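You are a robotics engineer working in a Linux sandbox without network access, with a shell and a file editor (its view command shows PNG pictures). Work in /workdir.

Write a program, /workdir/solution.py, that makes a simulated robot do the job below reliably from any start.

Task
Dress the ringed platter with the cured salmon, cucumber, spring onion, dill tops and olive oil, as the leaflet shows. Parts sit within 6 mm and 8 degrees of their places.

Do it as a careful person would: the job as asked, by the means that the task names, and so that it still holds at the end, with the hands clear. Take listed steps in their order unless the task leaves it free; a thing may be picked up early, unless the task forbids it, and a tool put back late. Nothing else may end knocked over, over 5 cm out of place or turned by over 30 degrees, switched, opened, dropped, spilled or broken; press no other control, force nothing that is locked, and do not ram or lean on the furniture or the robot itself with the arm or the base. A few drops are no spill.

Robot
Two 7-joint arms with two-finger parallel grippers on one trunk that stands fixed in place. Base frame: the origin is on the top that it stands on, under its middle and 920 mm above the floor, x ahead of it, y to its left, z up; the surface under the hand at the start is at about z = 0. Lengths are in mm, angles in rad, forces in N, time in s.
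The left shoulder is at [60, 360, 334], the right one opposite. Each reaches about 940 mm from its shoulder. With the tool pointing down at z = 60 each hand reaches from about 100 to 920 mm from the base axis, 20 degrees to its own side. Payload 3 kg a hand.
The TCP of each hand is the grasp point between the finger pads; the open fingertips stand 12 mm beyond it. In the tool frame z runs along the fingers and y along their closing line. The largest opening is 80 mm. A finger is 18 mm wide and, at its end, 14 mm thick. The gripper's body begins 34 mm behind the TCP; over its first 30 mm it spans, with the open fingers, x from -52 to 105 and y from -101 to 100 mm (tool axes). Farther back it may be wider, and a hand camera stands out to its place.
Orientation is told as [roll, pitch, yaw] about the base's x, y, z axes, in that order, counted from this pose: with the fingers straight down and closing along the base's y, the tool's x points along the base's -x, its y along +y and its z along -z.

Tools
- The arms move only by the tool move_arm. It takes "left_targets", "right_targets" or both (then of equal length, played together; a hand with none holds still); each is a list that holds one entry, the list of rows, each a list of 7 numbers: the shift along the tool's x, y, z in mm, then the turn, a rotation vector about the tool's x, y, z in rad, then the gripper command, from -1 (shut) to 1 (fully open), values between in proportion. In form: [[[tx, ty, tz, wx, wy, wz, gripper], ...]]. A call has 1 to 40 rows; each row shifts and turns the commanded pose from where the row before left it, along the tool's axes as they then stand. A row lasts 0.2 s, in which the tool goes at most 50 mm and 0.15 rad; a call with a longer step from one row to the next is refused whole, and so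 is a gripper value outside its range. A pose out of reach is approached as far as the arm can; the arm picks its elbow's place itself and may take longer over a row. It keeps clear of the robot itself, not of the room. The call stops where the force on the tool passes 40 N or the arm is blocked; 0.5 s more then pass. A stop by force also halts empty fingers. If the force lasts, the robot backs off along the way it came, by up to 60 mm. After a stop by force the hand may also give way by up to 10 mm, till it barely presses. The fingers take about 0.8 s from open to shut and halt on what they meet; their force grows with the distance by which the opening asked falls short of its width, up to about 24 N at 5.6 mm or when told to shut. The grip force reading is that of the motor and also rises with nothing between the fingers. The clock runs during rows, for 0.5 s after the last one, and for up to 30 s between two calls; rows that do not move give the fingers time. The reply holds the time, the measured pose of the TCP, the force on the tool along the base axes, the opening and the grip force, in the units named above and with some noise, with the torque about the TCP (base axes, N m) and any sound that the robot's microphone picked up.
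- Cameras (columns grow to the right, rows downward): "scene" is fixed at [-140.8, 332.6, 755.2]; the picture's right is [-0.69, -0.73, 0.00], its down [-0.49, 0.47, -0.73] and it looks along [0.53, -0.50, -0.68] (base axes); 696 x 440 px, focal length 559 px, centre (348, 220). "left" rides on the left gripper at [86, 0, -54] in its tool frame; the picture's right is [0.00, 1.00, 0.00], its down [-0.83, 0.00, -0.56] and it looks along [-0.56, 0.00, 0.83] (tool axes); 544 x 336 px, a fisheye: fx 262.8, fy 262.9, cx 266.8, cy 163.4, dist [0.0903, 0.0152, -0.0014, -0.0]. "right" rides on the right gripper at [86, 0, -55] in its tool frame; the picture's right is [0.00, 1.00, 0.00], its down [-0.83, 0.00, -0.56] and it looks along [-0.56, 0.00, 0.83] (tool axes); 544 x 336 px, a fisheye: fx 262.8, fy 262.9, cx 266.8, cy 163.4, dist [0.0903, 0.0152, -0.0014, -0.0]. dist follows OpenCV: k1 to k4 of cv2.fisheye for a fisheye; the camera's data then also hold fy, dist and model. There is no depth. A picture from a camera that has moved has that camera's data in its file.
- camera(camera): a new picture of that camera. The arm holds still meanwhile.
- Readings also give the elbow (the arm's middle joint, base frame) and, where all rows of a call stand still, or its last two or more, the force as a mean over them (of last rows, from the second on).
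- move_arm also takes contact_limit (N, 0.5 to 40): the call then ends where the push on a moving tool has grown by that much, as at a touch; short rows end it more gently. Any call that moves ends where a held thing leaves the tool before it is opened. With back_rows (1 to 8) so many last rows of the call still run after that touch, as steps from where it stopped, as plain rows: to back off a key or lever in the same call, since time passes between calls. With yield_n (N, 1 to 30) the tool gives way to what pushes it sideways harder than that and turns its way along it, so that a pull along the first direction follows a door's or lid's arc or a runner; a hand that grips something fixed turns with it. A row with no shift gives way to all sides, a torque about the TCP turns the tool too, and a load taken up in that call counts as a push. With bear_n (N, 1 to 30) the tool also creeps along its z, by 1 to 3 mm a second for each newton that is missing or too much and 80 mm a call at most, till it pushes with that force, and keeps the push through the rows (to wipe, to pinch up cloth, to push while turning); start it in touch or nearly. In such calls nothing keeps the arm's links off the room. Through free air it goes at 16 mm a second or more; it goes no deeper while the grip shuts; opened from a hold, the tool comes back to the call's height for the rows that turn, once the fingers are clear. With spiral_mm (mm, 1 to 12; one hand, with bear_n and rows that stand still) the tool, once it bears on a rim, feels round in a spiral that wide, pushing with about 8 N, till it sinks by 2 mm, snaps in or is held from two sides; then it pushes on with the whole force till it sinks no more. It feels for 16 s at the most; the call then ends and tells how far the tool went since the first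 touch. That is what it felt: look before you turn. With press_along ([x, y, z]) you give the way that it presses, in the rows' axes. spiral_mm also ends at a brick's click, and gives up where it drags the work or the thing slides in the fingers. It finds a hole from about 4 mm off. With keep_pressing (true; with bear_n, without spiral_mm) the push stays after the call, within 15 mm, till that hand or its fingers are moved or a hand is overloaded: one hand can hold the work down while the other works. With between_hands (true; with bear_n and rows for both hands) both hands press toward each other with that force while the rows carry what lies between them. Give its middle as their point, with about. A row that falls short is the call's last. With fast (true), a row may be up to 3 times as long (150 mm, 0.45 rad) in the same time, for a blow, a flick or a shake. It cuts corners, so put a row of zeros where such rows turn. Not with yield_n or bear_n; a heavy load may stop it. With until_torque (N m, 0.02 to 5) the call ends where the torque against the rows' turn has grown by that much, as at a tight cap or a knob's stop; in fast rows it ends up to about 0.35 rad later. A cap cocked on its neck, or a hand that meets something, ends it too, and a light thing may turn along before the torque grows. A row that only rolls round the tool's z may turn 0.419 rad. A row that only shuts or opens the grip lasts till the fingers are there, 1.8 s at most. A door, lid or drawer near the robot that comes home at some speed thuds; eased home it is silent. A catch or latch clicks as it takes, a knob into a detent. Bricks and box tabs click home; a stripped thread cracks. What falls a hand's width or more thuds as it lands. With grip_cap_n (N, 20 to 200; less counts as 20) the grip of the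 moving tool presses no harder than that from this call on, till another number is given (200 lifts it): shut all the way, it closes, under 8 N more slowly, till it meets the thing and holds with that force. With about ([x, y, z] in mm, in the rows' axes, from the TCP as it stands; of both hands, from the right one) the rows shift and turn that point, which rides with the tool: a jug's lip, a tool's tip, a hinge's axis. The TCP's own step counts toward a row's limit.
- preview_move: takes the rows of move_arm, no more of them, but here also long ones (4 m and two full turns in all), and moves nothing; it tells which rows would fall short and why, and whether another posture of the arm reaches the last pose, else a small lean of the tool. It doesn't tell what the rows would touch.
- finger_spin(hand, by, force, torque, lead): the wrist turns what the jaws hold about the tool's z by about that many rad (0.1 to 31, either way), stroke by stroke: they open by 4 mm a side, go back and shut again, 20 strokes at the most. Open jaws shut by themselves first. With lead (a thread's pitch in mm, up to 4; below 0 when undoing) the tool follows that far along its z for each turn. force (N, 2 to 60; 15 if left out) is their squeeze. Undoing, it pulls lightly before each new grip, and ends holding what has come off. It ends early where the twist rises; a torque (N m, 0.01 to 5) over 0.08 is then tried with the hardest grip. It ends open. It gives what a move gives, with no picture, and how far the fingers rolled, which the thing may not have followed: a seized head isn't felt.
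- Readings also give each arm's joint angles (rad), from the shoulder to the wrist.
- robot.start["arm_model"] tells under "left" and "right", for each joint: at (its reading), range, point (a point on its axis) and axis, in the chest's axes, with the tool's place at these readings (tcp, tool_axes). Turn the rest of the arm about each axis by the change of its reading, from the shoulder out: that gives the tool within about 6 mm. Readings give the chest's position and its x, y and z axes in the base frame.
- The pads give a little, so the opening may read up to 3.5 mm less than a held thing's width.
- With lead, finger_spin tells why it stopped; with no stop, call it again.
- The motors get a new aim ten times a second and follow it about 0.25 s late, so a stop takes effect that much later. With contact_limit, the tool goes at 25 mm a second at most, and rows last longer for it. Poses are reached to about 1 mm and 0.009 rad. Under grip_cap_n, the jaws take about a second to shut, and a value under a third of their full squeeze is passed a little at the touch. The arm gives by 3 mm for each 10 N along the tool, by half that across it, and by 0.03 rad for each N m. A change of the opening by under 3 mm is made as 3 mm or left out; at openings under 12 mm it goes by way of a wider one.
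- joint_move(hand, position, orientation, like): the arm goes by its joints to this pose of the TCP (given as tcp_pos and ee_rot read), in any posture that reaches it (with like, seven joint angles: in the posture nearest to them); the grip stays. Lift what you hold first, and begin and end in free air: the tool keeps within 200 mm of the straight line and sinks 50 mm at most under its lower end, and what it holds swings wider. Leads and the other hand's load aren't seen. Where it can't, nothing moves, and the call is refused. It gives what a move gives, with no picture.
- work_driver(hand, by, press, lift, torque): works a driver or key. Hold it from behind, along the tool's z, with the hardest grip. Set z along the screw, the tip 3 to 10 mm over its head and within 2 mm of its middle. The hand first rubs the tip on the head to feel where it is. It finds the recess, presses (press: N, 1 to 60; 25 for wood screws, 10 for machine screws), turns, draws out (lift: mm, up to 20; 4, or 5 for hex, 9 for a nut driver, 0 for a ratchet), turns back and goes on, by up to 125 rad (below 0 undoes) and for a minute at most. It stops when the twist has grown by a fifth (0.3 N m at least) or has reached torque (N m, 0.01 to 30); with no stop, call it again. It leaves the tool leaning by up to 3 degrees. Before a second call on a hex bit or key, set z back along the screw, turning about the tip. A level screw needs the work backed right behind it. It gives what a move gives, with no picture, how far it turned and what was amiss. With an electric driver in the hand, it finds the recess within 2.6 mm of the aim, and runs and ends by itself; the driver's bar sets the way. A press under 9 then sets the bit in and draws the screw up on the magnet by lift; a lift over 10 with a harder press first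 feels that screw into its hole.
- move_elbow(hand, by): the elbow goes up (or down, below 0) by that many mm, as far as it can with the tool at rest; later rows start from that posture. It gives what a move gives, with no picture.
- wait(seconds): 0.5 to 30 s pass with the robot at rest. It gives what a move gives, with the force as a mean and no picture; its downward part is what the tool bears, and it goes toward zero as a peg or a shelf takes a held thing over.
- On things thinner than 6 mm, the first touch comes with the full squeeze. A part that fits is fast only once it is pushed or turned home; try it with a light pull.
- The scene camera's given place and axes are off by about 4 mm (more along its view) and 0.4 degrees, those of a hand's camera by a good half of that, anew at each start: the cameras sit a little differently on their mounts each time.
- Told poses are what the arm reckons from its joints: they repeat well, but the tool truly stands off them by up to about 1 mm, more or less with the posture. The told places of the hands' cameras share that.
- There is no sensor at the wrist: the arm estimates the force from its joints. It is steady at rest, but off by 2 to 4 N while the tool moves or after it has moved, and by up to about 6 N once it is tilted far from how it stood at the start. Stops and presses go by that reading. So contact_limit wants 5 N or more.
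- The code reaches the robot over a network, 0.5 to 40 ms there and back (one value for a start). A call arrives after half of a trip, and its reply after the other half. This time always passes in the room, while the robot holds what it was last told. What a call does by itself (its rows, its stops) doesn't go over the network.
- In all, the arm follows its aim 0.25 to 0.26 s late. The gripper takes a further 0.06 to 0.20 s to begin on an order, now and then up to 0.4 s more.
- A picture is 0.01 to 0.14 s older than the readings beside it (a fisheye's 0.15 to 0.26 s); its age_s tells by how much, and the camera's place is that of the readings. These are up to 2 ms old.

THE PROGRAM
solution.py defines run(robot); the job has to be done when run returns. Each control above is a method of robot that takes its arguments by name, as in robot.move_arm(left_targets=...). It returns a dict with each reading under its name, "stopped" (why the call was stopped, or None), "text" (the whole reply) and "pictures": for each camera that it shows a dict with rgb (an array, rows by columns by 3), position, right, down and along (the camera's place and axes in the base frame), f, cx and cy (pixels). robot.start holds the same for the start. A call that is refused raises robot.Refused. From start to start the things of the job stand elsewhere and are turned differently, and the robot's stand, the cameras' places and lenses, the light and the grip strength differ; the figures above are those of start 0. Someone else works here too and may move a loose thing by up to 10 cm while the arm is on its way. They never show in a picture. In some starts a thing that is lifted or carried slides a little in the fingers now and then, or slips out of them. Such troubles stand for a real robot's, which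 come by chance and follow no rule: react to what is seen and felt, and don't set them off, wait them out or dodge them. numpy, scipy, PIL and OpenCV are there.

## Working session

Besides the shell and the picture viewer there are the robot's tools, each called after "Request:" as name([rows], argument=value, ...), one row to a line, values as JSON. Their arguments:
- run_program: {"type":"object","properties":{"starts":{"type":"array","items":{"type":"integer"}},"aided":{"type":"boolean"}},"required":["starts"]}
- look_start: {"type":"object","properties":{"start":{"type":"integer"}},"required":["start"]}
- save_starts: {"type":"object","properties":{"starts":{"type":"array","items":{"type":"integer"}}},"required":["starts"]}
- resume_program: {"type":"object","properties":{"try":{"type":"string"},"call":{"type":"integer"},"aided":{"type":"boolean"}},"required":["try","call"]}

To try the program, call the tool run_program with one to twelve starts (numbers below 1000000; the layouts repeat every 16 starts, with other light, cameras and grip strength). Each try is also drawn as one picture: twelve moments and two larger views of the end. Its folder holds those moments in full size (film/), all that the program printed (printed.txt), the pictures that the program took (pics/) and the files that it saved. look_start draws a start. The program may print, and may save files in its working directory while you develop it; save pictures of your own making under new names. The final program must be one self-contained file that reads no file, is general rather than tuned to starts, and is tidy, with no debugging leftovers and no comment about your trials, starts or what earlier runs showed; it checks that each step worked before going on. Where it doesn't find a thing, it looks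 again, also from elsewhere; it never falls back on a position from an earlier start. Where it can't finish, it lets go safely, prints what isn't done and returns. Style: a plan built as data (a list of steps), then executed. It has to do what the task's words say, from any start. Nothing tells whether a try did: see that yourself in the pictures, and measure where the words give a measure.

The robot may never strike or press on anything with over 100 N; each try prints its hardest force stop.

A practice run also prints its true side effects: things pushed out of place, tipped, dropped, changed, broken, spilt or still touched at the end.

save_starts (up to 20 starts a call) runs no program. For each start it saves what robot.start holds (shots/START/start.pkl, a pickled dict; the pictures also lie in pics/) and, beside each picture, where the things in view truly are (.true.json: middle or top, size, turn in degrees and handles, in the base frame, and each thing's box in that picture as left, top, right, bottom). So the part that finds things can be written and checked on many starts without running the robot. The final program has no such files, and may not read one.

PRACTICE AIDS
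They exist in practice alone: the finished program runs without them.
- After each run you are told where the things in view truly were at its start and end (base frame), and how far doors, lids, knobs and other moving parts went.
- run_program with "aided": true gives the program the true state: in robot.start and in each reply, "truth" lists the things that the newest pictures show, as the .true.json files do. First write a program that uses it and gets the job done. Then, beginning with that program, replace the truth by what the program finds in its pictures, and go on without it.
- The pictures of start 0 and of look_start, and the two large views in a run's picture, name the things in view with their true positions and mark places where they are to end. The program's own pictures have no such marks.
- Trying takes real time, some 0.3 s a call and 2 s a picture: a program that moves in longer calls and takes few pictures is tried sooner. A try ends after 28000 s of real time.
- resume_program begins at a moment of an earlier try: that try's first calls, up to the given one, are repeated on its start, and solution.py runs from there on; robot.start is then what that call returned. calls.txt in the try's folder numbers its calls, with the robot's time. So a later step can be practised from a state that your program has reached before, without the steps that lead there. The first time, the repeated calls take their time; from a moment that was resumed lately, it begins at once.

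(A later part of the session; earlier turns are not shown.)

Request:
run_program(starts=[280,281,282,283,284,285,286,287,288,289,290,291])

```text
start 280: the program ran to its end; ended at 1529 s after 1163 calls; force stops 0; side effects: none; picture: runs/073_start280/film.png
truly, at the start (base frame, mm): ringed platter middle [350.0, -170.0, 7.0], turned -90.0 degrees; cucumber cup middle [203.0, 76.0, 21.0], turned 11.0 degrees; salmon roll middle [191.0, -461.0, 19.0], turned -120.0 degrees; dill top middle [512.0, -97.0, 6.0], turned 22.0 degrees; cucumber ribbon curl middle [620.0, 89.0, 14.0], turned 120.0 degrees; spring onion brush middle [498.0, 112.0, 37.0], turned -88.0 degrees; cucumber cup middle [425.0, -1.0, 13.0], turned 41.0 degrees; salmon roll middle [510.0, -307.0, 15.0], turned 73.0 degrees; dill top middle [391.0, 90.0, 6.0], turned 115.0 degrees; cucumber ribbon curl middle [304.0, 36.0, 22.0], turned -94.0 degrees; spring onion brush middle [500.0, 48.0, 37.0], turned -88.0 degrees; cucumber cup middle [175.0, -147.0, 13.0], turned -26.0 degrees; salmon roll middle [454.0, -426.0, 15.0], turned 60.0 degrees; dill top middle [501.0, -185.0, 6.0], turned -20.0 degrees; cucumber ribbon curl middle [188.0, -270.0, 14.0], turned -155.0 degrees; spring onion brush middle [503.0, -16.0, 37.0], turned -88.0 degrees
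truly, at the end (base frame, mm): ringed platter middle [350.0, -170.0, 7.0], turned -90.0 degrees; cucumber cup middle [319.0, -229.0, 22.0], turned 126.0 degrees; salmon roll middle [318.0, -229.0, 33.0], turned 103.0 degrees; dill top middle [312.0, -111.0, 54.0], turned -150.0 degrees; cucumber ribbon curl middle [384.0, -230.0, 23.0], turned 163.0 degrees; spring onion brush middle [384.0, -230.0, 41.0], turned -123.0 degrees; cucumber cup middle [421.0, -170.0, 22.0], turned 38.0 degrees; salmon roll middle [420.0, -170.0, 33.0], turned 74.0 degrees; dill top middle [314.0, -229.0, 54.0], turned -161.0 degrees; cucumber ribbon curl middle [385.0, -111.0, 23.0], turned -109.0 degrees; spring onion brush middle [283.0, -171.0, 41.0], turned 51.0 degrees; cucumber cup middle [318.0, -110.0, 22.0], turned 105.0 degrees; salmon roll middle [317.0, -111.0, 33.0], turned 114.0 degrees; dill top middle [415.0, -168.0, 54.0], turned 179.0 degrees; cucumber ribbon curl middle [282.0, -171.0, 23.0], turned -28.0 degrees; spring onion brush middle [385.0, -111.0, 41.0], turned -94.0 degrees

start 281: the program ran to its end; ended at 1753 s after 1359 calls; force stops 0; side effects: none; picture: runs/073_start281/film.png
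truly, at the start (base frame, mm): ringed platter middle [350.0, -220.0, 7.0], turned -90.0 degrees; cucumber cup middle [212.0, 59.0, 21.0], turned -90.0 degrees; salmon roll middle [510.0, -367.0, 15.0], turned -37.0 degrees; dill top middle [598.0, 102.0, 6.0], turned 103.0 degrees; cucumber ribbon curl middle [389.0, -32.0, 14.0], turned 86.0 degrees; spring onion brush middle [495.0, 38.0, 37.0], turned -90.0 degrees; cucumber cup middle [176.0, -227.0, 13.0], turned -109.0 degrees; salmon roll middle [191.0, -299.0, 15.0], turned -73.0 degrees; dill top middle [466.0, 70.0, 22.0], turned 31.0 degrees; cucumber ribbon curl middle [313.0, -13.0, 19.0], turned 60.0 degrees; spring onion brush middle [495.0, -26.0, 37.0], turned -90.0 degrees; cucumber cup middle [212.0, -69.0, 21.0], turned -40.0 degrees; salmon roll middle [277.0, -538.0, 14.0], turned -179.0 degrees; dill top middle [596.0, 14.0, 6.0], turned -180.0 degrees; cucumber ribbon curl middle [516.0, -184.0, 14.0], turned 109.0 degrees; spring onion brush middle [495.0, -90.0, 37.0], turned -90.0 degrees
truly, at the end (base frame, mm): ringed platter middle [350.0, -220.0, 7.0], turned -90.0 degrees; cucumber cup middle [318.0, -279.0, 22.0], turned 27.0 degrees; salmon roll middle [421.0, -222.0, 33.0], turned -16.0 degrees; dill top middle [311.0, -279.0, 54.0], turned -160.0 degrees; cucumber ribbon curl middle [385.0, -162.0, 23.0], turned 48.0 degrees; spring onion brush middle [384.0, -279.0, 41.0], turned -88.0 degrees; cucumber cup middle [420.0, -221.0, 22.0], turned 80.0 degrees; salmon roll middle [317.0, -160.0, 33.0], turned -62.0 degrees; dill top middle [313.0, -156.0, 54.0], turned 157.0 degrees; cucumber ribbon curl middle [283.0, -220.0, 23.0], turned 63.0 degrees; spring onion brush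 middle [283.0, -220.0, 41.0], turned 39.0 degrees; cucumber cup middle [318.0, -161.0, 22.0], turned -106.0 degrees; salmon roll middle [317.0, -280.0, 33.0], turned -141.0 degrees; dill top middle [417.0, -223.0, 54.0], turned -140.0 degrees; cucumber ribbon curl middle [384.0, -279.0, 23.0], turned 140.0 degrees; spring onion brush middle [385.0, -163.0, 41.0], turned -109.0 degrees
the dill top on ring 3: it did not sit well in the fingers

start 282: the program ran to its end; ended at 1422 s after 1096 calls; force stops 0; side effects: none; picture: runs/073_start282/film.png
truly, at the start (base frame, mm): ringed platter middle [350.0, -120.0, 7.0], turned -90.0 degrees; cucumber cup middle [269.0, 145.0, 21.0], turned 144.0 degrees; salmon roll middle [500.0, -215.0, 15.0], turned -93.0 degrees; dill top middle [624.0, 143.0, 6.0], turned -67.0 degrees; cucumber ribbon curl middle [348.0, 132.0, 14.0], turned 114.0 degrees; spring onion brush middle [506.0, 143.0, 37.0], turned -88.0 degrees; cucumber cup middle [168.0, 8.0, 18.0], turned 116.0 degrees; salmon roll middle [354.0, -317.0, 23.0], turned 174.0 degrees; dill top middle [418.0, 125.0, 6.0], turned 13.0 degrees; cucumber ribbon curl middle [516.0, -99.0, 14.0], turned 142.0 degrees; spring onion brush middle [509.0, 79.0, 37.0], turned -88.0 degrees; cucumber cup middle [186.0, -146.0, 13.0], turned -37.0 degrees; salmon roll middle [490.0, -288.0, 15.0], turned -11.0 degrees; dill top middle [403.0, 64.0, 6.0], turned -83.0 degrees; cucumber ribbon curl middle [271.0, 55.0, 22.0], turned 34.0 degrees; spring onion brush middle [511.0, 15.0, 37.0], turned -88.0 degrees
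truly, at the end (base frame, mm): ringed platter middle [350.0, -120.0, 7.0], turned -90.0 degrees; cucumber cup middle [319.0, -179.0, 22.0], turned 100.0 degrees; salmon roll middle [418.0, -119.0, 33.0], turned -72.0 degrees; dill top middle [312.0, -179.0, 54.0], turned -150.0 degrees; cucumber ribbon curl middle [383.0, -180.0, 23.0], turned 82.0 degrees; spring onion brush middle [383.0, -180.0, 41.0], turned -100.0 degrees; cucumber cup middle [319.0, -61.0, 22.0], turned 115.0 degrees; salmon roll middle [318.0, -62.0, 33.0], turned -174.0 degrees; dill top middle [313.0, -63.0, 54.0], turned -149.0 degrees; cucumber ribbon curl middle [383.0, -63.0, 23.0], turned -132.0 degrees; spring onion brush middle [281.0, -121.0, 41.0], turned -94.0 degrees; cucumber cup middle [419.0, -120.0, 22.0], turned 104.0 degrees; salmon roll middle [317.0, -180.0, 33.0], turned 16.0 degrees; dill top middle [415.0, -119.0, 54.0], turned 175.0 degrees; cucumber ribbon curl middle [281.0, -121.0, 23.0], turned -36.0 degrees; spring onion brush middle [382.0, -63.0, 41.0], turned -61.0 degrees

start 283: the program ran to its end; ended at 1534 s after 1186 calls; force stops 0; side effects: none; picture: runs/073_start283/film.png
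truly, at the start (base frame, mm): ringed platter middle [350.0, -220.0, 7.0], turned -90.0 degrees; cucumber cup middle [196.0, 31.0, 21.0], turned -169.0 degrees; salmon roll middle [350.0, -542.0, 14.0], turned 3.0 degrees; dill top middle [573.0, 15.0, 6.0], turned 115.0 degrees; cucumber ribbon curl middle [353.0, 33.0, 14.0], turned -81.0 degrees; spring onion brush middle [495.0, 38.0, 37.0], turned -90.0 degrees; cucumber cup middle [276.0, 9.0, 21.0], turned 79.0 degrees; salmon roll middle [171.0, -457.0, 15.0], turned 14.0 degrees; dill top middle [440.0, -62.0, 6.0], turned 118.0 degrees; cucumber ribbon curl middle [200.0, -157.0, 14.0], turned 91.0 degrees; spring onion brush middle [495.0, -26.0, 37.0], turned -90.0 degrees; cucumber cup middle [362.0, -41.0, 13.0], turned 128.0 degrees; salmon roll middle [462.0, -452.0, 15.0], turned -171.0 degrees; dill top middle [423.0, 42.0, 6.0], turned 20.0 degrees; cucumber ribbon curl middle [273.0, -69.0, 22.0], turned 50.0 degrees; spring onion brush middle [495.0, -90.0, 37.0], turned -90.0 degrees
truly, at the end (base frame, mm): ringed platter middle [350.0, -220.0, 7.0], turned -90.0 degrees; cucumber cup middle [319.0, -279.0, 22.0], turned -115.0 degrees; salmon roll middle [318.0, -278.0, 33.0], turned 106.0 degrees; dill top middle [313.0, -276.0, 54.0], turned -175.0 degrees; cucumber ribbon curl middle [384.0, -279.0, 23.0], turned -110.0 degrees; spring onion brush middle [384.0, -278.0, 41.0], turned -121.0 degrees; cucumber cup middle [319.0, -161.0, 22.0], turned 19.0 degrees; salmon roll middle [318.0, -161.0, 33.0], turned 49.0 degrees; dill top middle [415.0, -221.0, 54.0], turned -120.0 degrees; cucumber ribbon curl middle [281.0, -220.0, 23.0], turned 116.0 degrees; spring onion brush middle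 [282.0, -220.0, 41.0], turned 100.0 degrees; cucumber cup middle [420.0, -218.0, 22.0], turned 95.0 degrees; salmon roll middle [418.0, -218.0, 33.0], turned -129.0 degrees; dill top middle [314.0, -163.0, 54.0], turned -140.0 degrees; cucumber ribbon curl middle [385.0, -161.0, 23.0], turned 56.0 degrees; spring onion brush middle [386.0, -161.0, 41.0], turned -104.0 degrees

start 284: the program ran to its end; ended at 1504 s after 1169 calls; force stops 0; side effects: none; picture: runs/073_start284/film.png
truly, at the start (base frame, mm): ringed platter middle [350.0, -120.0, 7.0], turned -90.0 degrees; cucumber cup middle [200.0, 109.0, 21.0], turned -49.0 degrees; salmon roll middle [507.0, -298.0, 15.0], turned 121.0 degrees; dill top middle [516.0, 168.0, 6.0], turned 99.0 degrees; cucumber ribbon curl middle [380.0, 63.0, 14.0], turned -10.0 degrees; spring onion brush middle [462.0, 175.0, 37.0], turned -93.0 degrees; cucumber cup middle [173.0, -143.0, 13.0], turned -145.0 degrees; salmon roll middle [171.0, -268.0, 15.0], turned -4.0 degrees; dill top middle [516.0, -126.0, 6.0], turned 144.0 degrees; cucumber ribbon curl middle [299.0, 79.0, 22.0], turned 3.0 degrees; spring onion brush middle [458.0, 111.0, 37.0], turned -93.0 degrees; cucumber cup middle [287.0, 150.0, 21.0], turned 56.0 degrees; salmon roll middle [412.0, -271.0, 23.0], turned 45.0 degrees; dill top middle [384.0, 148.0, 6.0], turned -38.0 degrees; cucumber ribbon curl middle [189.0, -61.0, 14.0], turned 24.0 degrees; spring onion brush middle [455.0, 47.0, 37.0], turned -93.0 degrees
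truly, at the end (base frame, mm): ringed platter middle [350.0, -120.0, 7.0], turned -90.0 degrees; cucumber cup middle [318.0, -179.0, 22.0], turned -91.0 degrees; salmon roll middle [316.0, -180.0, 33.0], turned 150.0 degrees; dill top middle [311.0, -179.0, 54.0], turned -161.0 degrees; cucumber ribbon curl middle [384.0, -61.0, 23.0], turned 21.0 degrees; spring onion brush middle [383.0, -179.0, 41.0], turned -126.0 degrees; cucumber cup middle [419.0, -119.0, 22.0], turned -22.0 degrees; salmon roll middle [319.0, -62.0, 33.0], turned 38.0 degrees; dill top middle [413.0, -121.0, 54.0], turned -139.0 degrees; cucumber ribbon curl middle [383.0, -179.0, 23.0], turned -61.0 degrees; spring onion brush middle [281.0, -120.0, 41.0], turned -82.0 degrees; cucumber cup middle [319.0, -62.0, 22.0], turned 60.0 degrees; salmon roll middle [418.0, -120.0, 33.0], turned 76.0 degrees; dill top middle [317.0, -63.0, 54.0], turned -140.0 degrees; cucumber ribbon curl middle [282.0, -120.0, 23.0], turned -11.0 degrees; spring onion brush middle [384.0, -62.0, 41.0], turned -83.0 degrees

start 285: the program ran to its end; ended at 1580 s after 1184 calls; force stops 0; side effects: none; picture: runs/073_start285/film.png
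truly, at the start (base frame, mm): ringed platter middle [350.0, -120.0, 7.0], turned -90.0 degrees; salmon roll middle [183.0, -313.0, 23.0], turned -119.0 degrees; dill top middle [596.0, 86.0, 6.0], turned 79.0 degrees; cucumber ribbon curl middle [420.0, 134.0, 14.0], turned 51.0 degrees; spring onion brush middle [495.0, 138.0, 37.0], turned -90.0 degrees; salmon roll middle [426.0, -305.0, 15.0], turned 102.0 degrees; dill top middle [339.0, 148.0, 6.0], turned 43.0 degrees; cucumber ribbon curl middle [394.0, 53.0, 14.0], turned -173.0 degrees; spring onion brush middle [495.0, 74.0, 37.0], turned -90.0 degrees; salmon roll middle [512.0, -102.0, 15.0], turned 33.0 degrees; dill top middle [612.0, 193.0, 6.0], turned 138.0 degrees; cucumber ribbon curl middle [320.0, 43.0, 18.0], turned -99.0 degrees; spring onion brush middle [495.0, 10.0, 37.0], turned -90.0 degrees; olive oil dish middle [365.0, -400.0, 22.0], turned 142.0 degrees; leaflet middle [650.0, -167.0, 133.0], turned -91.0 degrees; garnish block middle [495.0, 90.0, 12.0], turned -90.0 degrees
truly, at the end (base frame, mm): ringed platter middle [350.0, -120.0, 7.0], turned -90.0 degrees; cucumber cup middle [319.0, -179.0, 22.0], turned -138.0 degrees; salmon roll middle [317.0, -179.0, 33.0], turned 176.0 degrees; dill top middle [415.0, -118.0, 54.0], turned -179.0 degrees; cucumber ribbon curl middle [384.0, -178.0, 23.0], turned 35.0 degrees; spring onion brush middle [385.0, -178.0, 41.0], turned -114.0 degrees; cucumber cup middle [318.0, -59.0, 22.0], turned -91.0 degrees; salmon roll middle [317.0, -60.0, 33.0], turned 142.0 degrees; dill top middle [312.0, -60.0, 54.0], turned -141.0 degrees; cucumber ribbon curl middle [384.0, -60.0, 23.0], turned -151.0 degrees; spring onion brush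 middle [282.0, -119.0, 41.0], turned -80.0 degrees; cucumber cup middle [421.0, -120.0, 22.0], turned -96.0 degrees; salmon roll middle [419.0, -120.0, 33.0], turned 61.0 degrees; dill top middle [315.0, -174.0, 54.0], turned 151.0 degrees; cucumber ribbon curl middle [281.0, -120.0, 23.0], turned 97.0 degrees; spring onion brush middle [383.0, -60.0, 41.0], turned -83.0 degrees
truly, parts that move: top end island unit drawer slides from 0 (shut) to 475 (open) mm: 0 at the start, 0 to 0 on the way, 0 at the end

start 286: the program ran to its end; ended at 1517 s after 1176 calls; force stops 0; side effects: none; picture: runs/073_start286/film.png
truly, at the start (base frame, mm): ringed platter middle [350.0, -170.0, 7.0], turned -90.0 degrees; cucumber cup middle [212.0, 109.0, 21.0], turned -90.0 degrees; salmon roll middle [171.0, -335.0, 15.0], turned 32.0 degrees; dill top middle [537.0, 42.0, 6.0], turned -31.0 degrees; cucumber ribbon curl middle [273.0, 109.0, 22.0], turned -90.0 degrees; spring onion brush middle [495.0, 88.0, 37.0], turned -90.0 degrees; cucumber cup middle [176.0, -6.0, 21.0], turned 72.0 degrees; salmon roll middle [180.0, -445.0, 15.0], turned 158.0 degrees; dill top middle [680.0, 84.0, 6.0], turned -67.0 degrees; cucumber ribbon curl middle [321.0, 10.0, 18.0], turned -15.0 degrees; spring onion brush middle [495.0, 24.0, 37.0], turned -90.0 degrees; cucumber cup middle [411.0, 39.0, 13.0], turned -31.0 degrees; salmon roll middle [360.0, -433.0, 23.0], turned -172.0 degrees; dill top middle [454.0, 135.0, 6.0], turned 173.0 degrees; cucumber ribbon curl middle [178.0, -157.0, 14.0], turned -107.0 degrees; spring onion brush middle [495.0, -40.0, 37.0], turned -90.0 degrees
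truly, at the end (base frame, mm): ringed platter middle [350.0, -170.0, 7.0], turned -90.0 degrees; cucumber cup middle [318.0, -229.0, 22.0], turned 8.0 degrees; salmon roll middle [318.0, -113.0, 33.0], turned 68.0 degrees; dill top middle [414.0, -167.0, 54.0], turned 179.0 degrees; cucumber ribbon curl middle [382.0, -229.0, 23.0], turned -159.0 degrees; spring onion brush middle [383.0, -229.0, 41.0], turned -127.0 degrees; cucumber cup middle [319.0, -111.0, 22.0], turned -170.0 degrees; salmon roll middle [317.0, -229.0, 33.0], turned 171.0 degrees; dill top middle [314.0, -226.0, 54.0], turned 160.0 degrees; cucumber ribbon curl middle [383.0, -110.0, 23.0], turned -17.0 degrees; spring onion brush middle [282.0, -172.0, 41.0], turned 37.0 degrees; cucumber cup middle [420.0, -169.0, 22.0], turned -34.0 degrees; salmon roll middle [419.0, -169.0, 33.0], turned -137.0 degrees; dill top middle [313.0, -114.0, 54.0], turned -140.0 degrees; cucumber ribbon curl middle [283.0, -172.0, 23.0], turned -90.0 degrees; spring onion brush middle [383.0, -111.0, 41.0], turned -77.0 degrees

start 287: the program ran to its end; ended at 1397 s after 1089 calls; force stops 0; side effects: none; picture: runs/073_start287/film.png
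truly, at the start (base frame, mm): ringed platter middle [350.0, -120.0, 7.0], turned -90.0 degrees; salmon roll middle [489.0, -283.0, 15.0], turned -1.0 degrees; dill top middle [593.0, 116.0, 6.0], turned 75.0 degrees; cucumber ribbon curl middle [280.0, 130.0, 22.0], turned -177.0 degrees; spring onion brush middle [498.0, 138.0, 37.0], turned -89.0 degrees; cucumber cup middle [386.0, 153.0, 13.0], turned 90.0 degrees; salmon roll middle [260.0, -343.0, 23.0], turned -169.0 degrees; dill top middle [397.0, 70.0, 6.0], turned 69.0 degrees; cucumber ribbon curl middle [180.0, -173.0, 14.0], turned 61.0 degrees; spring onion brush middle [499.0, 74.0, 37.0], turned -89.0 degrees; salmon roll middle [444.0, -300.0, 15.0], turned 175.0 degrees; dill top middle [525.0, -221.0, 6.0], turned -118.0 degrees; cucumber ribbon curl middle [312.0, 47.0, 20.0], turned -11.0 degrees; spring onion brush middle [501.0, 10.0, 37.0], turned -89.0 degrees; olive oil dish middle [486.0, -365.0, 14.0], turned -29.0 degrees; garnish block middle [499.0, 90.0, 12.0], turned -89.0 degrees
truly, at the end (base frame, mm): ringed platter middle [350.0, -120.0, 7.0], turned -90.0 degrees; cucumber cup middle [319.0, -179.0, 22.0], turned -146.0 degrees; salmon roll middle [419.0, -121.0, 33.0], turned 27.0 degrees; dill top middle [312.0, -178.0, 54.0], turned -155.0 degrees; cucumber ribbon curl middle [383.0, -178.0, 23.0], turned 128.0 degrees; spring onion brush middle [384.0, -179.0, 41.0], turned -123.0 degrees; cucumber cup middle [420.0, -119.0, 22.0], turned 56.0 degrees; salmon roll middle [317.0, -180.0, 33.0], turned -66.0 degrees; dill top middle [313.0, -62.0, 54.0], turned -140.0 degrees; cucumber ribbon curl middle [281.0, -120.0, 23.0], turned 72.0 degrees; spring onion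 brush middle [281.0, -120.0, 41.0], turned -118.0 degrees; cucumber cup middle [319.0, -60.0, 22.0], turned -59.0 degrees; salmon roll middle [318.0, -62.0, 33.0], turned -155.0 degrees; dill top middle [415.0, -122.0, 54.0], turned -130.0 degrees; cucumber ribbon curl middle [384.0, -61.0, 23.0], turned 58.0 degrees; spring onion brush middle [385.0, -61.0, 41.0], turned -90.0 degrees

start 288: the program ran to its end; ended at 1670 s after 1307 calls; force stops 0; side effects: bites roll2 broken; picture: runs/073_start288/film.png
truly, at the start (base frame, mm): ringed platter middle [350.0, -220.0, 7.0], turned -90.0 degrees; cucumber cup middle [212.0, 59.0, 21.0], turned -90.0 degrees; salmon roll middle [254.0, -463.0, 23.0], turned -114.0 degrees; dill top middle [574.0, 72.0, 6.0], turned 127.0 degrees; cucumber ribbon curl middle [411.0, 10.0, 14.0], turned 14.0 degrees; spring onion brush middle [495.0, 38.0, 37.0], turned -90.0 degrees; cucumber cup middle [322.0, -66.0, 17.0], turned -176.0 degrees; salmon roll middle [186.0, -335.0, 14.0], turned 8.0 degrees; dill top middle [501.0, -139.0, 6.0], turned 79.0 degrees; cucumber ribbon curl middle [193.0, -112.0, 19.0], turned 158.0 degrees; spring onion brush middle [495.0, -26.0, 37.0], turned -90.0 degrees; cucumber cup middle [181.0, -247.0, 13.0], turned 95.0 degrees; salmon roll middle [469.0, -391.0, 15.0], turned 18.0 degrees; dill top middle [493.0, -328.0, 6.0], turned 35.0 degrees; cucumber ribbon curl middle [345.0, -1.0, 14.0], turned 5.0 degrees; spring onion brush middle [495.0, -90.0, 37.0], turned -90.0 degrees
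truly, at the end (base frame, mm): ringed platter middle [350.0, -220.0, 7.0], turned -90.0 degrees; cucumber cup middle [318.0, -160.0, 22.0], turned -78.0 degrees; salmon roll middle [318.0, -279.0, 33.0], turned -58.0 degrees; dill top middle [313.0, -279.0, 54.0], turned -160.0 degrees; cucumber ribbon curl middle [384.0, -279.0, 23.0], turned -12.0 degrees; spring onion brush middle [385.0, -279.0, 41.0], turned -118.0 degrees; cucumber cup middle [318.0, -279.0, 22.0], turned 61.0 degrees; salmon roll middle [317.0, -161.0, 33.0], turned -167.0 degrees; dill top middle [416.0, -221.0, 54.0], turned -149.0 degrees; cucumber ribbon curl middle [283.0, -220.0, 23.0], turned -110.0 degrees; spring onion brush middle [282.0, -221.0, 41.0], turned 89.0 degrees; cucumber cup middle [421.0, -220.0, 22.0], turned -90.0 degrees; salmon roll middle [421.0, -221.0, 33.0], turned 53.0 degrees; dill top middle [313.0, -162.0, 54.0], turned -140.0 degrees; cucumber ribbon curl middle [385.0, -161.0, 23.0], turned -9.0 degrees; spring onion brush middle [386.0, -162.0, 41.0], turned -100.0 degrees

start 289: the program ran to its end; ended at 1585 s after 1208 calls; force stops 0; side effects: none; picture: runs/073_start289/film.png
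truly, at the start (base frame, mm): ringed platter middle [350.0, -120.0, 7.0], turned -90.0 degrees; cucumber cup middle [175.0, -95.0, 13.0], turned -100.0 degrees; salmon roll middle [248.0, -438.0, 15.0], turned 76.0 degrees; dill top middle [548.0, 189.0, 6.0], turned 168.0 degrees; cucumber ribbon curl middle [273.0, 159.0, 22.0], turned -90.0 degrees; spring onion brush middle [495.0, 138.0, 37.0], turned -90.0 degrees; cucumber cup middle [190.0, 149.0, 21.0], turned -101.0 degrees; salmon roll middle [203.0, -200.0, 15.0], turned -179.0 degrees; dill top middle [393.0, 139.0, 6.0], turned 6.0 degrees; cucumber ribbon curl middle [337.0, 94.0, 14.0], turned -174.0 degrees; spring onion brush middle [495.0, 74.0, 37.0], turned -90.0 degrees; cucumber cup middle [420.0, 41.0, 13.0], turned -56.0 degrees; salmon roll middle [242.0, -323.0, 23.0], turned -83.0 degrees; dill top middle [512.0, -203.0, 6.0], turned -102.0 degrees; cucumber ribbon curl middle [378.0, -281.0, 22.0], turned 80.0 degrees; spring onion brush middle [495.0, 10.0, 37.0], turned -90.0 degrees
truly, at the end (base frame, mm): ringed platter middle [350.0, -120.0, 7.0], turned -90.0 degrees; cucumber cup middle [318.0, -60.0, 22.0], turned -55.0 degrees; salmon roll middle [317.0, -180.0, 33.0], turned -104.0 degrees; dill top middle [315.0, -175.0, 54.0], turned 149.0 degrees; cucumber ribbon curl middle [384.0, -179.0, 23.0], turned -144.0 degrees; spring onion brush middle [383.0, -179.0, 41.0], turned -96.0 degrees; cucumber cup middle [319.0, -180.0, 22.0], turned 157.0 degrees; salmon roll middle [418.0, -121.0, 33.0], turned -136.0 degrees; dill top middle [313.0, -61.0, 54.0], turned -141.0 degrees; cucumber ribbon curl middle [384.0, -61.0, 23.0], turned -133.0 degrees; spring onion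 brush middle [282.0, -120.0, 41.0], turned -71.0 degrees; cucumber cup middle [419.0, -120.0, 22.0], turned -49.0 degrees; salmon roll middle [318.0, -60.0, 33.0], turned -150.0 degrees; dill top middle [413.0, -119.0, 54.0], turned -180.0 degrees; cucumber ribbon curl middle [282.0, -120.0, 23.0], turned 115.0 degrees; spring onion brush middle [383.0, -60.0, 41.0], turned -100.0 degrees

start 290: the program ran to its end; ended at 1944 s after 1430 calls; force stops 0; side effects: none; picture: runs/073_start290/film.png
truly, at the start (base frame, mm): ringed platter middle [350.0, -70.0, 7.0], turned -90.0 degrees; cucumber cup middle [212.0, 209.0, 21.0], turned -90.0 degrees; salmon roll middle [175.0, -121.0, 15.0], turned 57.0 degrees; dill top middle [621.0, 189.0, 6.0], turned -107.0 degrees; cucumber ribbon curl middle [189.0, -43.0, 14.0], turned 118.0 degrees; spring onion brush middle [477.0, 207.0, 37.0], turned -88.0 degrees; cucumber cup middle [380.0, 193.0, 13.0], turned -138.0 degrees; salmon roll middle [413.0, -228.0, 14.0], turned -81.0 degrees; dill top middle [504.0, -18.0, 6.0], turned 155.0 degrees; cucumber ribbon curl middle [273.0, 145.0, 22.0], turned -20.0 degrees; spring onion brush middle [479.0, 143.0, 37.0], turned -88.0 degrees; cucumber cup middle [212.0, 81.0, 21.0], turned -40.0 degrees; salmon roll middle [495.0, -94.0, 15.0], turned 44.0 degrees; dill top middle [504.0, -151.0, 6.0], turned -12.0 degrees; cucumber ribbon curl middle [273.0, 81.0, 22.0], turned 50.0 degrees; spring onion brush middle [481.0, 79.0, 37.0], turned -88.0 degrees
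truly, at the end (base frame, mm): ringed platter middle [350.0, -70.0, 7.0], turned -90.0 degrees; cucumber cup middle [319.0, -11.0, 22.0], turned -67.0 degrees; salmon roll middle [317.0, -12.0, 33.0], turned -26.0 degrees; dill top middle [315.0, -125.0, 54.0], turned 160.0 degrees; cucumber ribbon curl middle [282.0, -71.0, 23.0], turned 48.0 degrees; spring onion brush middle [383.0, -132.0, 41.0], turned -98.0 degrees; cucumber cup middle [319.0, -128.0, 22.0], turned -168.0 degrees; salmon roll middle [318.0, -128.0, 33.0], turned -159.0 degrees; dill top middle [415.0, -67.0, 54.0], turned -170.0 degrees; cucumber ribbon curl middle [383.0, -131.0, 23.0], turned -21.0 degrees; spring onion brush middle [282.0, -72.0, 41.0], turned -108.0 degrees; cucumber cup middle [421.0, -70.0, 22.0], turned -127.0 degrees; salmon roll middle [420.0, -70.0, 33.0], turned 52.0 degrees; dill top middle [313.0, -14.0, 54.0], turned -140.0 degrees; cucumber ribbon curl middle [384.0, -11.0, 23.0], turned 52.0 degrees; spring onion brush middle [386.0, -12.0, 41.0], turned -87.0 degrees
the cucumber cup on ring 3: the cucumber cup is not where it was

start 291: the program ran to its end; ended at 1436 s after 1111 calls; force stops 0; side effects: none; picture: runs/073_start291/film.png
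truly, at the start (base frame, mm): ringed platter middle [346.0, -125.0, 7.0], turned -90.0 degrees; cucumber cup middle [424.0, 61.0, 13.0], turned 153.0 degrees; salmon roll middle [481.0, -317.0, 15.0], turned -171.0 degrees; dill top middle [588.0, 167.0, 6.0], turned -166.0 degrees; cucumber ribbon curl middle [432.0, 153.0, 14.0], turned -95.0 degrees; spring onion brush middle [495.0, 138.0, 37.0], turned -90.0 degrees; cucumber cup middle [212.0, 95.0, 21.0], turned -65.0 degrees; salmon roll middle [235.0, -407.0, 23.0], turned 20.0 degrees; dill top middle [359.0, 98.0, 6.0], turned -152.0 degrees; cucumber ribbon curl middle [313.0, 158.0, 19.0], turned -178.0 degrees; spring onion brush middle [495.0, 74.0, 37.0], turned -90.0 degrees; cucumber cup middle [212.0, 31.0, 21.0], turned -40.0 degrees; salmon roll middle [316.0, -367.0, 23.0], turned -130.0 degrees; dill top middle [356.0, 30.0, 6.0], turned -147.0 degrees; cucumber ribbon curl middle [175.0, -90.0, 14.0], turned -85.0 degrees; spring onion brush middle [495.0, 10.0, 37.0], turned -90.0 degrees
truly, at the end (base frame, mm): ringed platter middle [346.0, -125.0, 7.0], turned -90.0 degrees; cucumber cup middle [416.0, -123.0, 22.0], turned 165.0 degrees; salmon roll middle [415.0, -123.0, 33.0], turned -131.0 degrees; dill top middle [310.0, -184.0, 54.0], turned -158.0 degrees; cucumber ribbon curl middle [380.0, -184.0, 23.0], turned -104.0 degrees; spring onion brush middle [380.0, -183.0, 41.0], turned -98.0 degrees; cucumber cup middle [315.0, -182.0, 22.0], turned -107.0 degrees; salmon roll middle [314.0, -183.0, 33.0], turned 98.0 degrees; dill top middle [311.0, -68.0, 54.0], turned -139.0 degrees; cucumber ribbon curl middle [277.0, -125.0, 23.0], turned 106.0 degrees; spring onion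 brush middle [278.0, -125.0, 41.0], turned -93.0 degrees; cucumber cup middle [314.0, -65.0, 22.0], turned -23.0 degrees; salmon roll middle [314.0, -66.0, 33.0], turned -83.0 degrees; dill top middle [411.0, -126.0, 54.0], turned -120.0 degrees; cucumber ribbon curl middle [379.0, -66.0, 23.0], turned -126.0 degrees; spring onion brush middle [379.0, -66.0, 41.0], turned -105.0 degrees
```

```bash
cd /workdir/runs/073_start288; ls . film | head -40; ls pics | wc -l; ls pics | tail -4; head -c 900 calls.txt; cat printed.txt | head; cd /workdir/dev; grep -n "def squeeze" -B32 -A75 src/60_arm.py | cut -d- -f2-
```

```text
.:
calls.txt
film
film.png
pics
printed.txt
solution.py

film:
00_0s.png
01_50s.png
02_87s.png
03_175s.png
04_275s.png
05_384s.png
06_595s.png
07_773s.png
08_958s.png
09_1179s.png
10_1378s.png
11_1670s.png
526
960_right.json
960_right.png
963_right.json
963_right.png
1 3.0 s joint_move
2 5.0 s joint_move
3 6.0 s wait
4 6.0 s camera
5 7.5 s joint_move
6 8.5 s wait
7 8.5 s camera
8 10.3 s joint_move
9 11.3 s wait
10 11.3 s camera
11 13.3 s joint_move
12 14.3 s wait
13 14.3 s camera
14 16.5 s joint_move
15 18.2 s joint_move
16 20.8 s joint_move
17 23.1 s joint_move
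18 24.1 s wait
19 24.1 s camera
20 25.7 s joint_move
21 26.7 s wait
22 26.7 s camera
23 29.9 s joint_move
24 30.9 s wait
25 30.9 s camera
26 33.6 s joint_move
27 34.6 s wait
28 34.6 s camera
29 37.4 s joint_move
30 39.9 s joint_move
31 42.4 s joint_move
32 43.4 s wait
33 43.4 s camera
34 46.0 s joint_move
35 47.1 s wait
36 47.1 s camera
37 50.1 s joint_move
38 51.1 s wait
39 51.1 s camera
40 57.6 s joint_move
41 58.6 s wait
42 58.6 s camera
43 61.2 s joint_move
44 62.2 s wait
45 62.2 s camera
46 63.7 s joint_move
47 64.7 s wait
48 64.7 s camera
49 66.0 s joint_move
50 67.0 s wait
51 67.0 s ca
    def rows(self, target):
        """Rows for a straight move from where the tool is."""
        change = inverse(self.tool) @ target
        spin = rotation_vector(change[:3, :3])
        count = int(np.clip(np.ceil(max(norm(change[:3, 3]) / 5, norm(spin) / 0.05)), 1, 40))
        return [[*(rotation_matrix(-spin * k / count) @ change[:3, 3] / count).tolist(),
                 *(spin / count).tolist(), self.asked_gap / 40 - 1] for k in range(count)]

    def play(self, rows, **options):
        return self.read(self.robot.move_arm(**{f"{self.side}_targets": [rows]}, **options))

    def move(self, target):
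        """Go straight to the target, unless a touch stops the tool twice at the same place.

        Returns by how much the tool stays short of it.
        """
        short = np.inf
        for _ in range(5):
            stopped = self.play(self.rows(target), contact_limit=TOUCH_FORCE)["stopped"]
            before, short = short, norm((target - self.tool)[:3, 3])
            if short < (1.5 if stopped else 0.4) or short > before - 1.5:
                break
        return short

    def rest(self):
        self.read(self.robot.wait(seconds=0.5))

    def set_gap(self, gap):
        self.asked_gap = float(np.clip(gap, 0, 80))
        self.play([[0, 0, 0, 0, 0, 0, self.asked_gap / 40 - 1]])

274:    def squeeze(self, holds):
        """Close on a part, each time a little further, till the fingers hold it.

        A soft part keeps giving way, so each touch lowers the force that is asked for.
        """
        width, bite, least, step, most = holds.pinch
        gap = width - bite
        for _ in range(40):
            self.set_gap(gap)
            force = self.grip_force
            if least < force < most:
                self.asked_gap = min(gap, self.gap + 0.8)
                return
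            self.set_gap(min(holds.opening, gap + 11))
            if force >= most:
                self.rest()
                gap += 0.8
            elif force > FELT_GRIP:
                gap, least = gap - step, 0.85 * least
            else:
                gap -= 1.4 * step
            if gap < width / 2:
                break
        self.set_gap(holds.opening)
        raise Setback("the fingers found nothing to hold")

    def has_grip(self):
        """Whether the load is felt in the fingers, or at least seen there."""
        if self.grip_force < 1:
            self.rest()
        return (self.grip_force > 0.6
                or not is_gone(self.load.moved(self.tool), [self.look()], self.scene))

    def check_grip(self):
        if not self.has_grip():
            raise Setback("it has slipped out of the fingers")

    def check_unshifted(self):
        """Look whether the load has slewed toward a finger, which the hand's camera sees well."""
        known = self.load.moved(self.tool)
        seen, agreement = fit(known, [self.look()], self.scene, HELD)
        if abs((seen.foot - known.foot) @ self.tool[:3, 1]) > 1.7 or 0 < agreement < 0.3:
            raise Setback("it has shifted in the fingers")

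    # -- looking

    def look(self):
        self.rest()
        picture = self.robot.camera(camera=self.side)["pictures"][self.side]
        own = self.chain.owner <= 5
        bodies = np.vstack([np.c_[self.chain.balls(self.q), self.chain.radii][own],
                            self.other_balls(self.other.q, margin=0)])
        return View(picture, self.lens, self.tool, self.gap, bodies)

    def look_down(self, eye, bearing):
        """A picture straight down from `eye`, its long side about along the bearing."""
        options = [(side + off, lean) for side in (-90, 90) for off in (-30, 0, 30)
                   for lean in (38, 25)]
        rotations = np.array([attitude(bearing + yaw * DEG, lean * DEG) for yaw, lean in options])
        costs = np.array([abs(abs(yaw) - 90) / 20 - lean / 10 for yaw, lean in options])
        self.travel_to_any(pose(eye - rotations @ self.mount[:3, 3], rotations), costs)
        return self.look()

    def look_at(self, target, distance, slant, unlike=(), toward=()):
        self.go_to_see(target, distance, slant, unlike, toward)
        return self.look()

    def go_to_see(self, target, distance, slant, unlike, toward):
        """Aim the camera at the target from about that far, and about `slant` off the vertical.

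        It looks from another side than the views in `unlike`, and by preference from
        one of the sides in `toward`.
        """
        options = [(heading(side * DEG), step) for side in range(0, 360, 20) for step in range(7)]
        sides, steps = (np.array(column) for column in zip(*options))
        slants = np.interp(steps, (0, 4), (slant, max(slant, 58 * DEG)))[:, None]
```

```bash
cd /workdir/dev; sed -n 1,110p src/70_grasp.py; sed -n 1,25p src/60_arm.py; grep -l "sq.pkl" *.py; cat $(grep -l "sq.pkl" *.py | head -1)
```

```text
# ---------------------------------------------------------------- choosing a grasp

FINGER_MARGIN, HAND_MARGIN = 1.0, 4.0

# A tool pose, the posture at the free point above it, and the way from that pose to that point.
Approach = namedtuple("Approach", "tool posture way cost")
# Tool poses in a part's frame with their costs, how to close on it, and the opening that passes it.
Holds = namedtuple("Holds", "frames costs pinch opening")
# How a hand takes a part, and for which goal.
Grasp = namedtuple("Grasp", "arm approach holds goal cost")


def side_holds(kind, span, pinch, spare, pitches, offsets):
    """Holds that close across a part's axis, between the two heights of `span`."""
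    low, high = span
    pitch, height, offset = (grid.ravel() for grid in np.meshgrid(
        np.array(pitches) * DEG, np.arange(high + 6, low + 4, -2.7), offsets))
    frames = pose(np.c_[offset, 0 * offset, height], attitude(0, pitch))
    x, _, z = np.moveaxis(carried(inverse(frames), UP * np.arange(low, high + 1)[:, None]), -1, 0)
    contact = ((np.abs(x) < 8) & (z > -7.5) & (z < 10)).sum(-1)
    costs = 3 * ramp(contact, 15, 0) + np.abs(offset) / 5
    if kind.slender:
        costs += np.abs(height - (low + high) / 2) / 6
    hand = beads(HAND_CAPSULES)
    room = Part(kind, np.zeros(3), UP).distance(carried(frames, hand[:, :3])) - hand[:, 3]
    keep = (contact >= 6) & (room.min(-1) > 5)
    return Holds(frames[keep], costs[keep], pinch, pinch.width + spare)


def seating_holds(kind):
    """Holds that leave a part's lower end free and in sight."""
    if kind.slender:
        return side_holds(kind, kind.handle, kind.pinch, 14.0, range(-54, 19, 6), range(-4, 5, 2))
    return side_holds(kind, kind.handle, kind.pinch, 10.0, range(-60, 61, 6), range(-8, 9, 4))


def handle_holds(kind):
    return side_holds(kind, kind.handle, kind.pinch, 10.0, range(-90, 91, 6), range(-8, 9, 4))


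def head_holds(part):
    """Holds that close level on the bushy head of a lying part, also askew to its stem."""
    kind = part.kind
    middle = pose(np.mean(kind.handle) * UP - UP)
    options = [(side * part.tilt, skew * DEG, lean * DEG, short) for side in (-1, 1)
               for skew in np.r_[-54:-19:8, 0, 22:55:8] for lean in range(-48, 49, 8)
               for short in (0, 2, 4, 6)]
    frames = [middle @ pose(rotation=attitude(0, pitch) @ DOWNWARD @ attitude(skew, lean))
              @ pose(-short * UP) for pitch, skew, lean, short in options]
    costs = [2 * skew ** 2 + 3 * skew ** 8 + (short / 4) ** 2 for _, skew, _, short in options]
    pinch = kind.pinch._replace(width=kind.pinch.width + 2)
    return Holds(np.array(frames), np.array(costs), pinch, pinch.width + 5)


def stem_holds(span):
    """Holds on the bare stem of a dill top."""
    return side_holds(DILL, span, Pinch(4.0, 0.6, 1.2, 0.2, 12.0), 7.0,
                      np.r_[-114:-41:12, 42:115:12], np.r_[-9.5:-3:1.5, 0, 3.5:10:1.5])


def end_holds(kind):
    """Holds that close on the two ends of a round part."""
    axes = np.array([[0, 1, 0], [0, 0, 1], [1, 0, 0.0]]).T
    shifts = np.array([(-short, aside, kind.height / 2 - 0.5)
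                       for short in range(0, 13, 3) for aside in range(-9, 10, 3)])
    frames = np.concatenate([pose(shifts, axes), pose(shifts, axes @ turn(UP, np.pi))])
    pinch = kind.pinch._replace(width=kind.height + 1)
    return Holds(frames, 2 + norm(frames[:, :2, 3]) / 7, pinch, kind.height + 10.0)


def centred(load):
    """A part in the tool frame, as the closing fingers have pushed it between them."""
    height = np.clip((4 * UP - load.foot) @ load.axis, 0, load.kind.height)
    if abs(load.axis[1]) > 0.9:
        height = load.kind.height / 2
    return replace(load, foot=load.foot - load.at(height) * [0, 1, 0])


def clearance_costs(arm, tools, opening, but):
    """A cost for the narrowness round each tool pose; infinite where the hand does not fit."""
    costs = np.full(len(tools), np.inf)
    lowest = carried(tools, finger_points(opening))[..., 2].min(-1)
    fits = np.flatnonzero(lowest > FINGER_MARGIN)
    fits = fits[arm.column_gap(tools[fits]) > BODY_MARGIN - 3]
    if len(fits):
        fingers, body = arm.hand_gaps(tools[fits], opening, but)
        costs[fits] = np.where((fingers > FINGER_MARGIN) & (body > HAND_MARGIN),
                               1.2 * ramp(fingers, 4, 1) + 0.8 * ramp(body, 16, 4), np.inf)
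    return costs


def find_approach(arm, tools, costs, opening, load_of, but, start=None):
    """The cheapest of the tool poses that the arm can reach in a straight move, or None.

    If the arm is to bring the load along, `start` is the posture that it comes from.
    """
    for q, index in arm.ranked_postures(tools, costs, EASY_POSTURE if start is None else start):
        free = (arm.body_gap(q, arm.other.parked) > BODY_MARGIN) & (arm.link_gap(q) > 8)
        if start is not None:
            room = spill_room(arm.chain.tool_pose(np.linspace(start, q, 5)), load_of(tools[0]))
            free &= room.min(0) > np.minimum(room[0], 0) - 1
        for posture, k in list(zip(q[free], index[free]))[::4]:
            tool, load = tools[k], load_of(tools[k])
            rise = unit(UP - tool[2, 1] * tool[:3, 1])
            overhung = arm.scene.distance(tool[None, :3, 3] + 25 * UP, but)[0] < 5
            for way in [rise] + [-tool[:3, 2]] * int(overhung or arm.column_gap(tool) < 80):
                lengths = np.arange(55, 140, 10)
                room = arm.travel_room(shifted(tool, way * lengths[:, None]), load, but)
                way = way * lengths[np.argmax(room > 0)]
                (track,), (good,) = arm.chain.follow(posture[None], way, 5)
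# ---------------------------------------------------------------- moving an arm

BODY_MARGIN = 33.0    # what the robot keeps between its own links
ARMS_MARGIN = 12.0    # kept between the two arms on top of that
ROOM_MARGIN = 18.0    # kept from the things on the counter while travelling
TRAVEL_FLOOR = 50.0   # nothing travels lower than this
TOUCH_FORCE = 6.0     # the push on a moving tool that counts as a touch
FELT_GRIP = 0.7       # the grip force that tells of something between the fingers
JOINT_WEIGHTS = np.array([1.0, 1.0, 1.0, 1.0, 0.7, 0.7, 0.45])
EASY_POSTURE = np.array([0, -0.3, 0, 2.3, 0, 1.1, 0])


def spill_room(tools, load):
    """By how many more degrees the load may tilt in each tool pose."""
    if load is None or load.kind is not OIL:
        return np.full(tools.shape[:-2], 180.0)
    return 9 - angle_between(tools[..., :3, :3] @ load.axis, UP) / DEG


class Arm:
    """One arm of the robot: its readings, its moves and the checks before them."""

    def __init__(self, robot, side, scene):
        self.robot, self.side, self.scene = robot, side, scene
        self.other = None
t101.py
import glob,re,sys
rows=[]
for f in sorted(glob.glob('/workdir/runs/0[3-9]*/dev.txt')):
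    run=f.split('/')[-2]
    if run[:3]<sys.argv[1]: continue
    on=False;cur=None
    for l in open(f):
        if ' == ' in l: on='salmon' in l
        if not on: continue
        if ' plan ' in l:
            cur=dict(run=run,plan=re.sub(r'.*plan ','',l.strip()),sq=[]);rows.append(cur)
        m=re.search(r'squeeze ask (\S+) gap (\S+) F (\S+)',l)
        if m and cur: cur['sq'].append(tuple(map(float,m.groups())))
rows=[r for r in rows if r['sq']]
print(len(rows),'grips',sum(len(r['sq']) for r in rows),'closings')
for r in rows:
    if max(s[2] for s in r['sq'])>5: print(r['run'],r['plan'],' '.join('%.1f/%.1f/%.1f'%s for s in r['sq']))
import pickle;pickle.dump(rows,open('sq.pkl','wb'))
```

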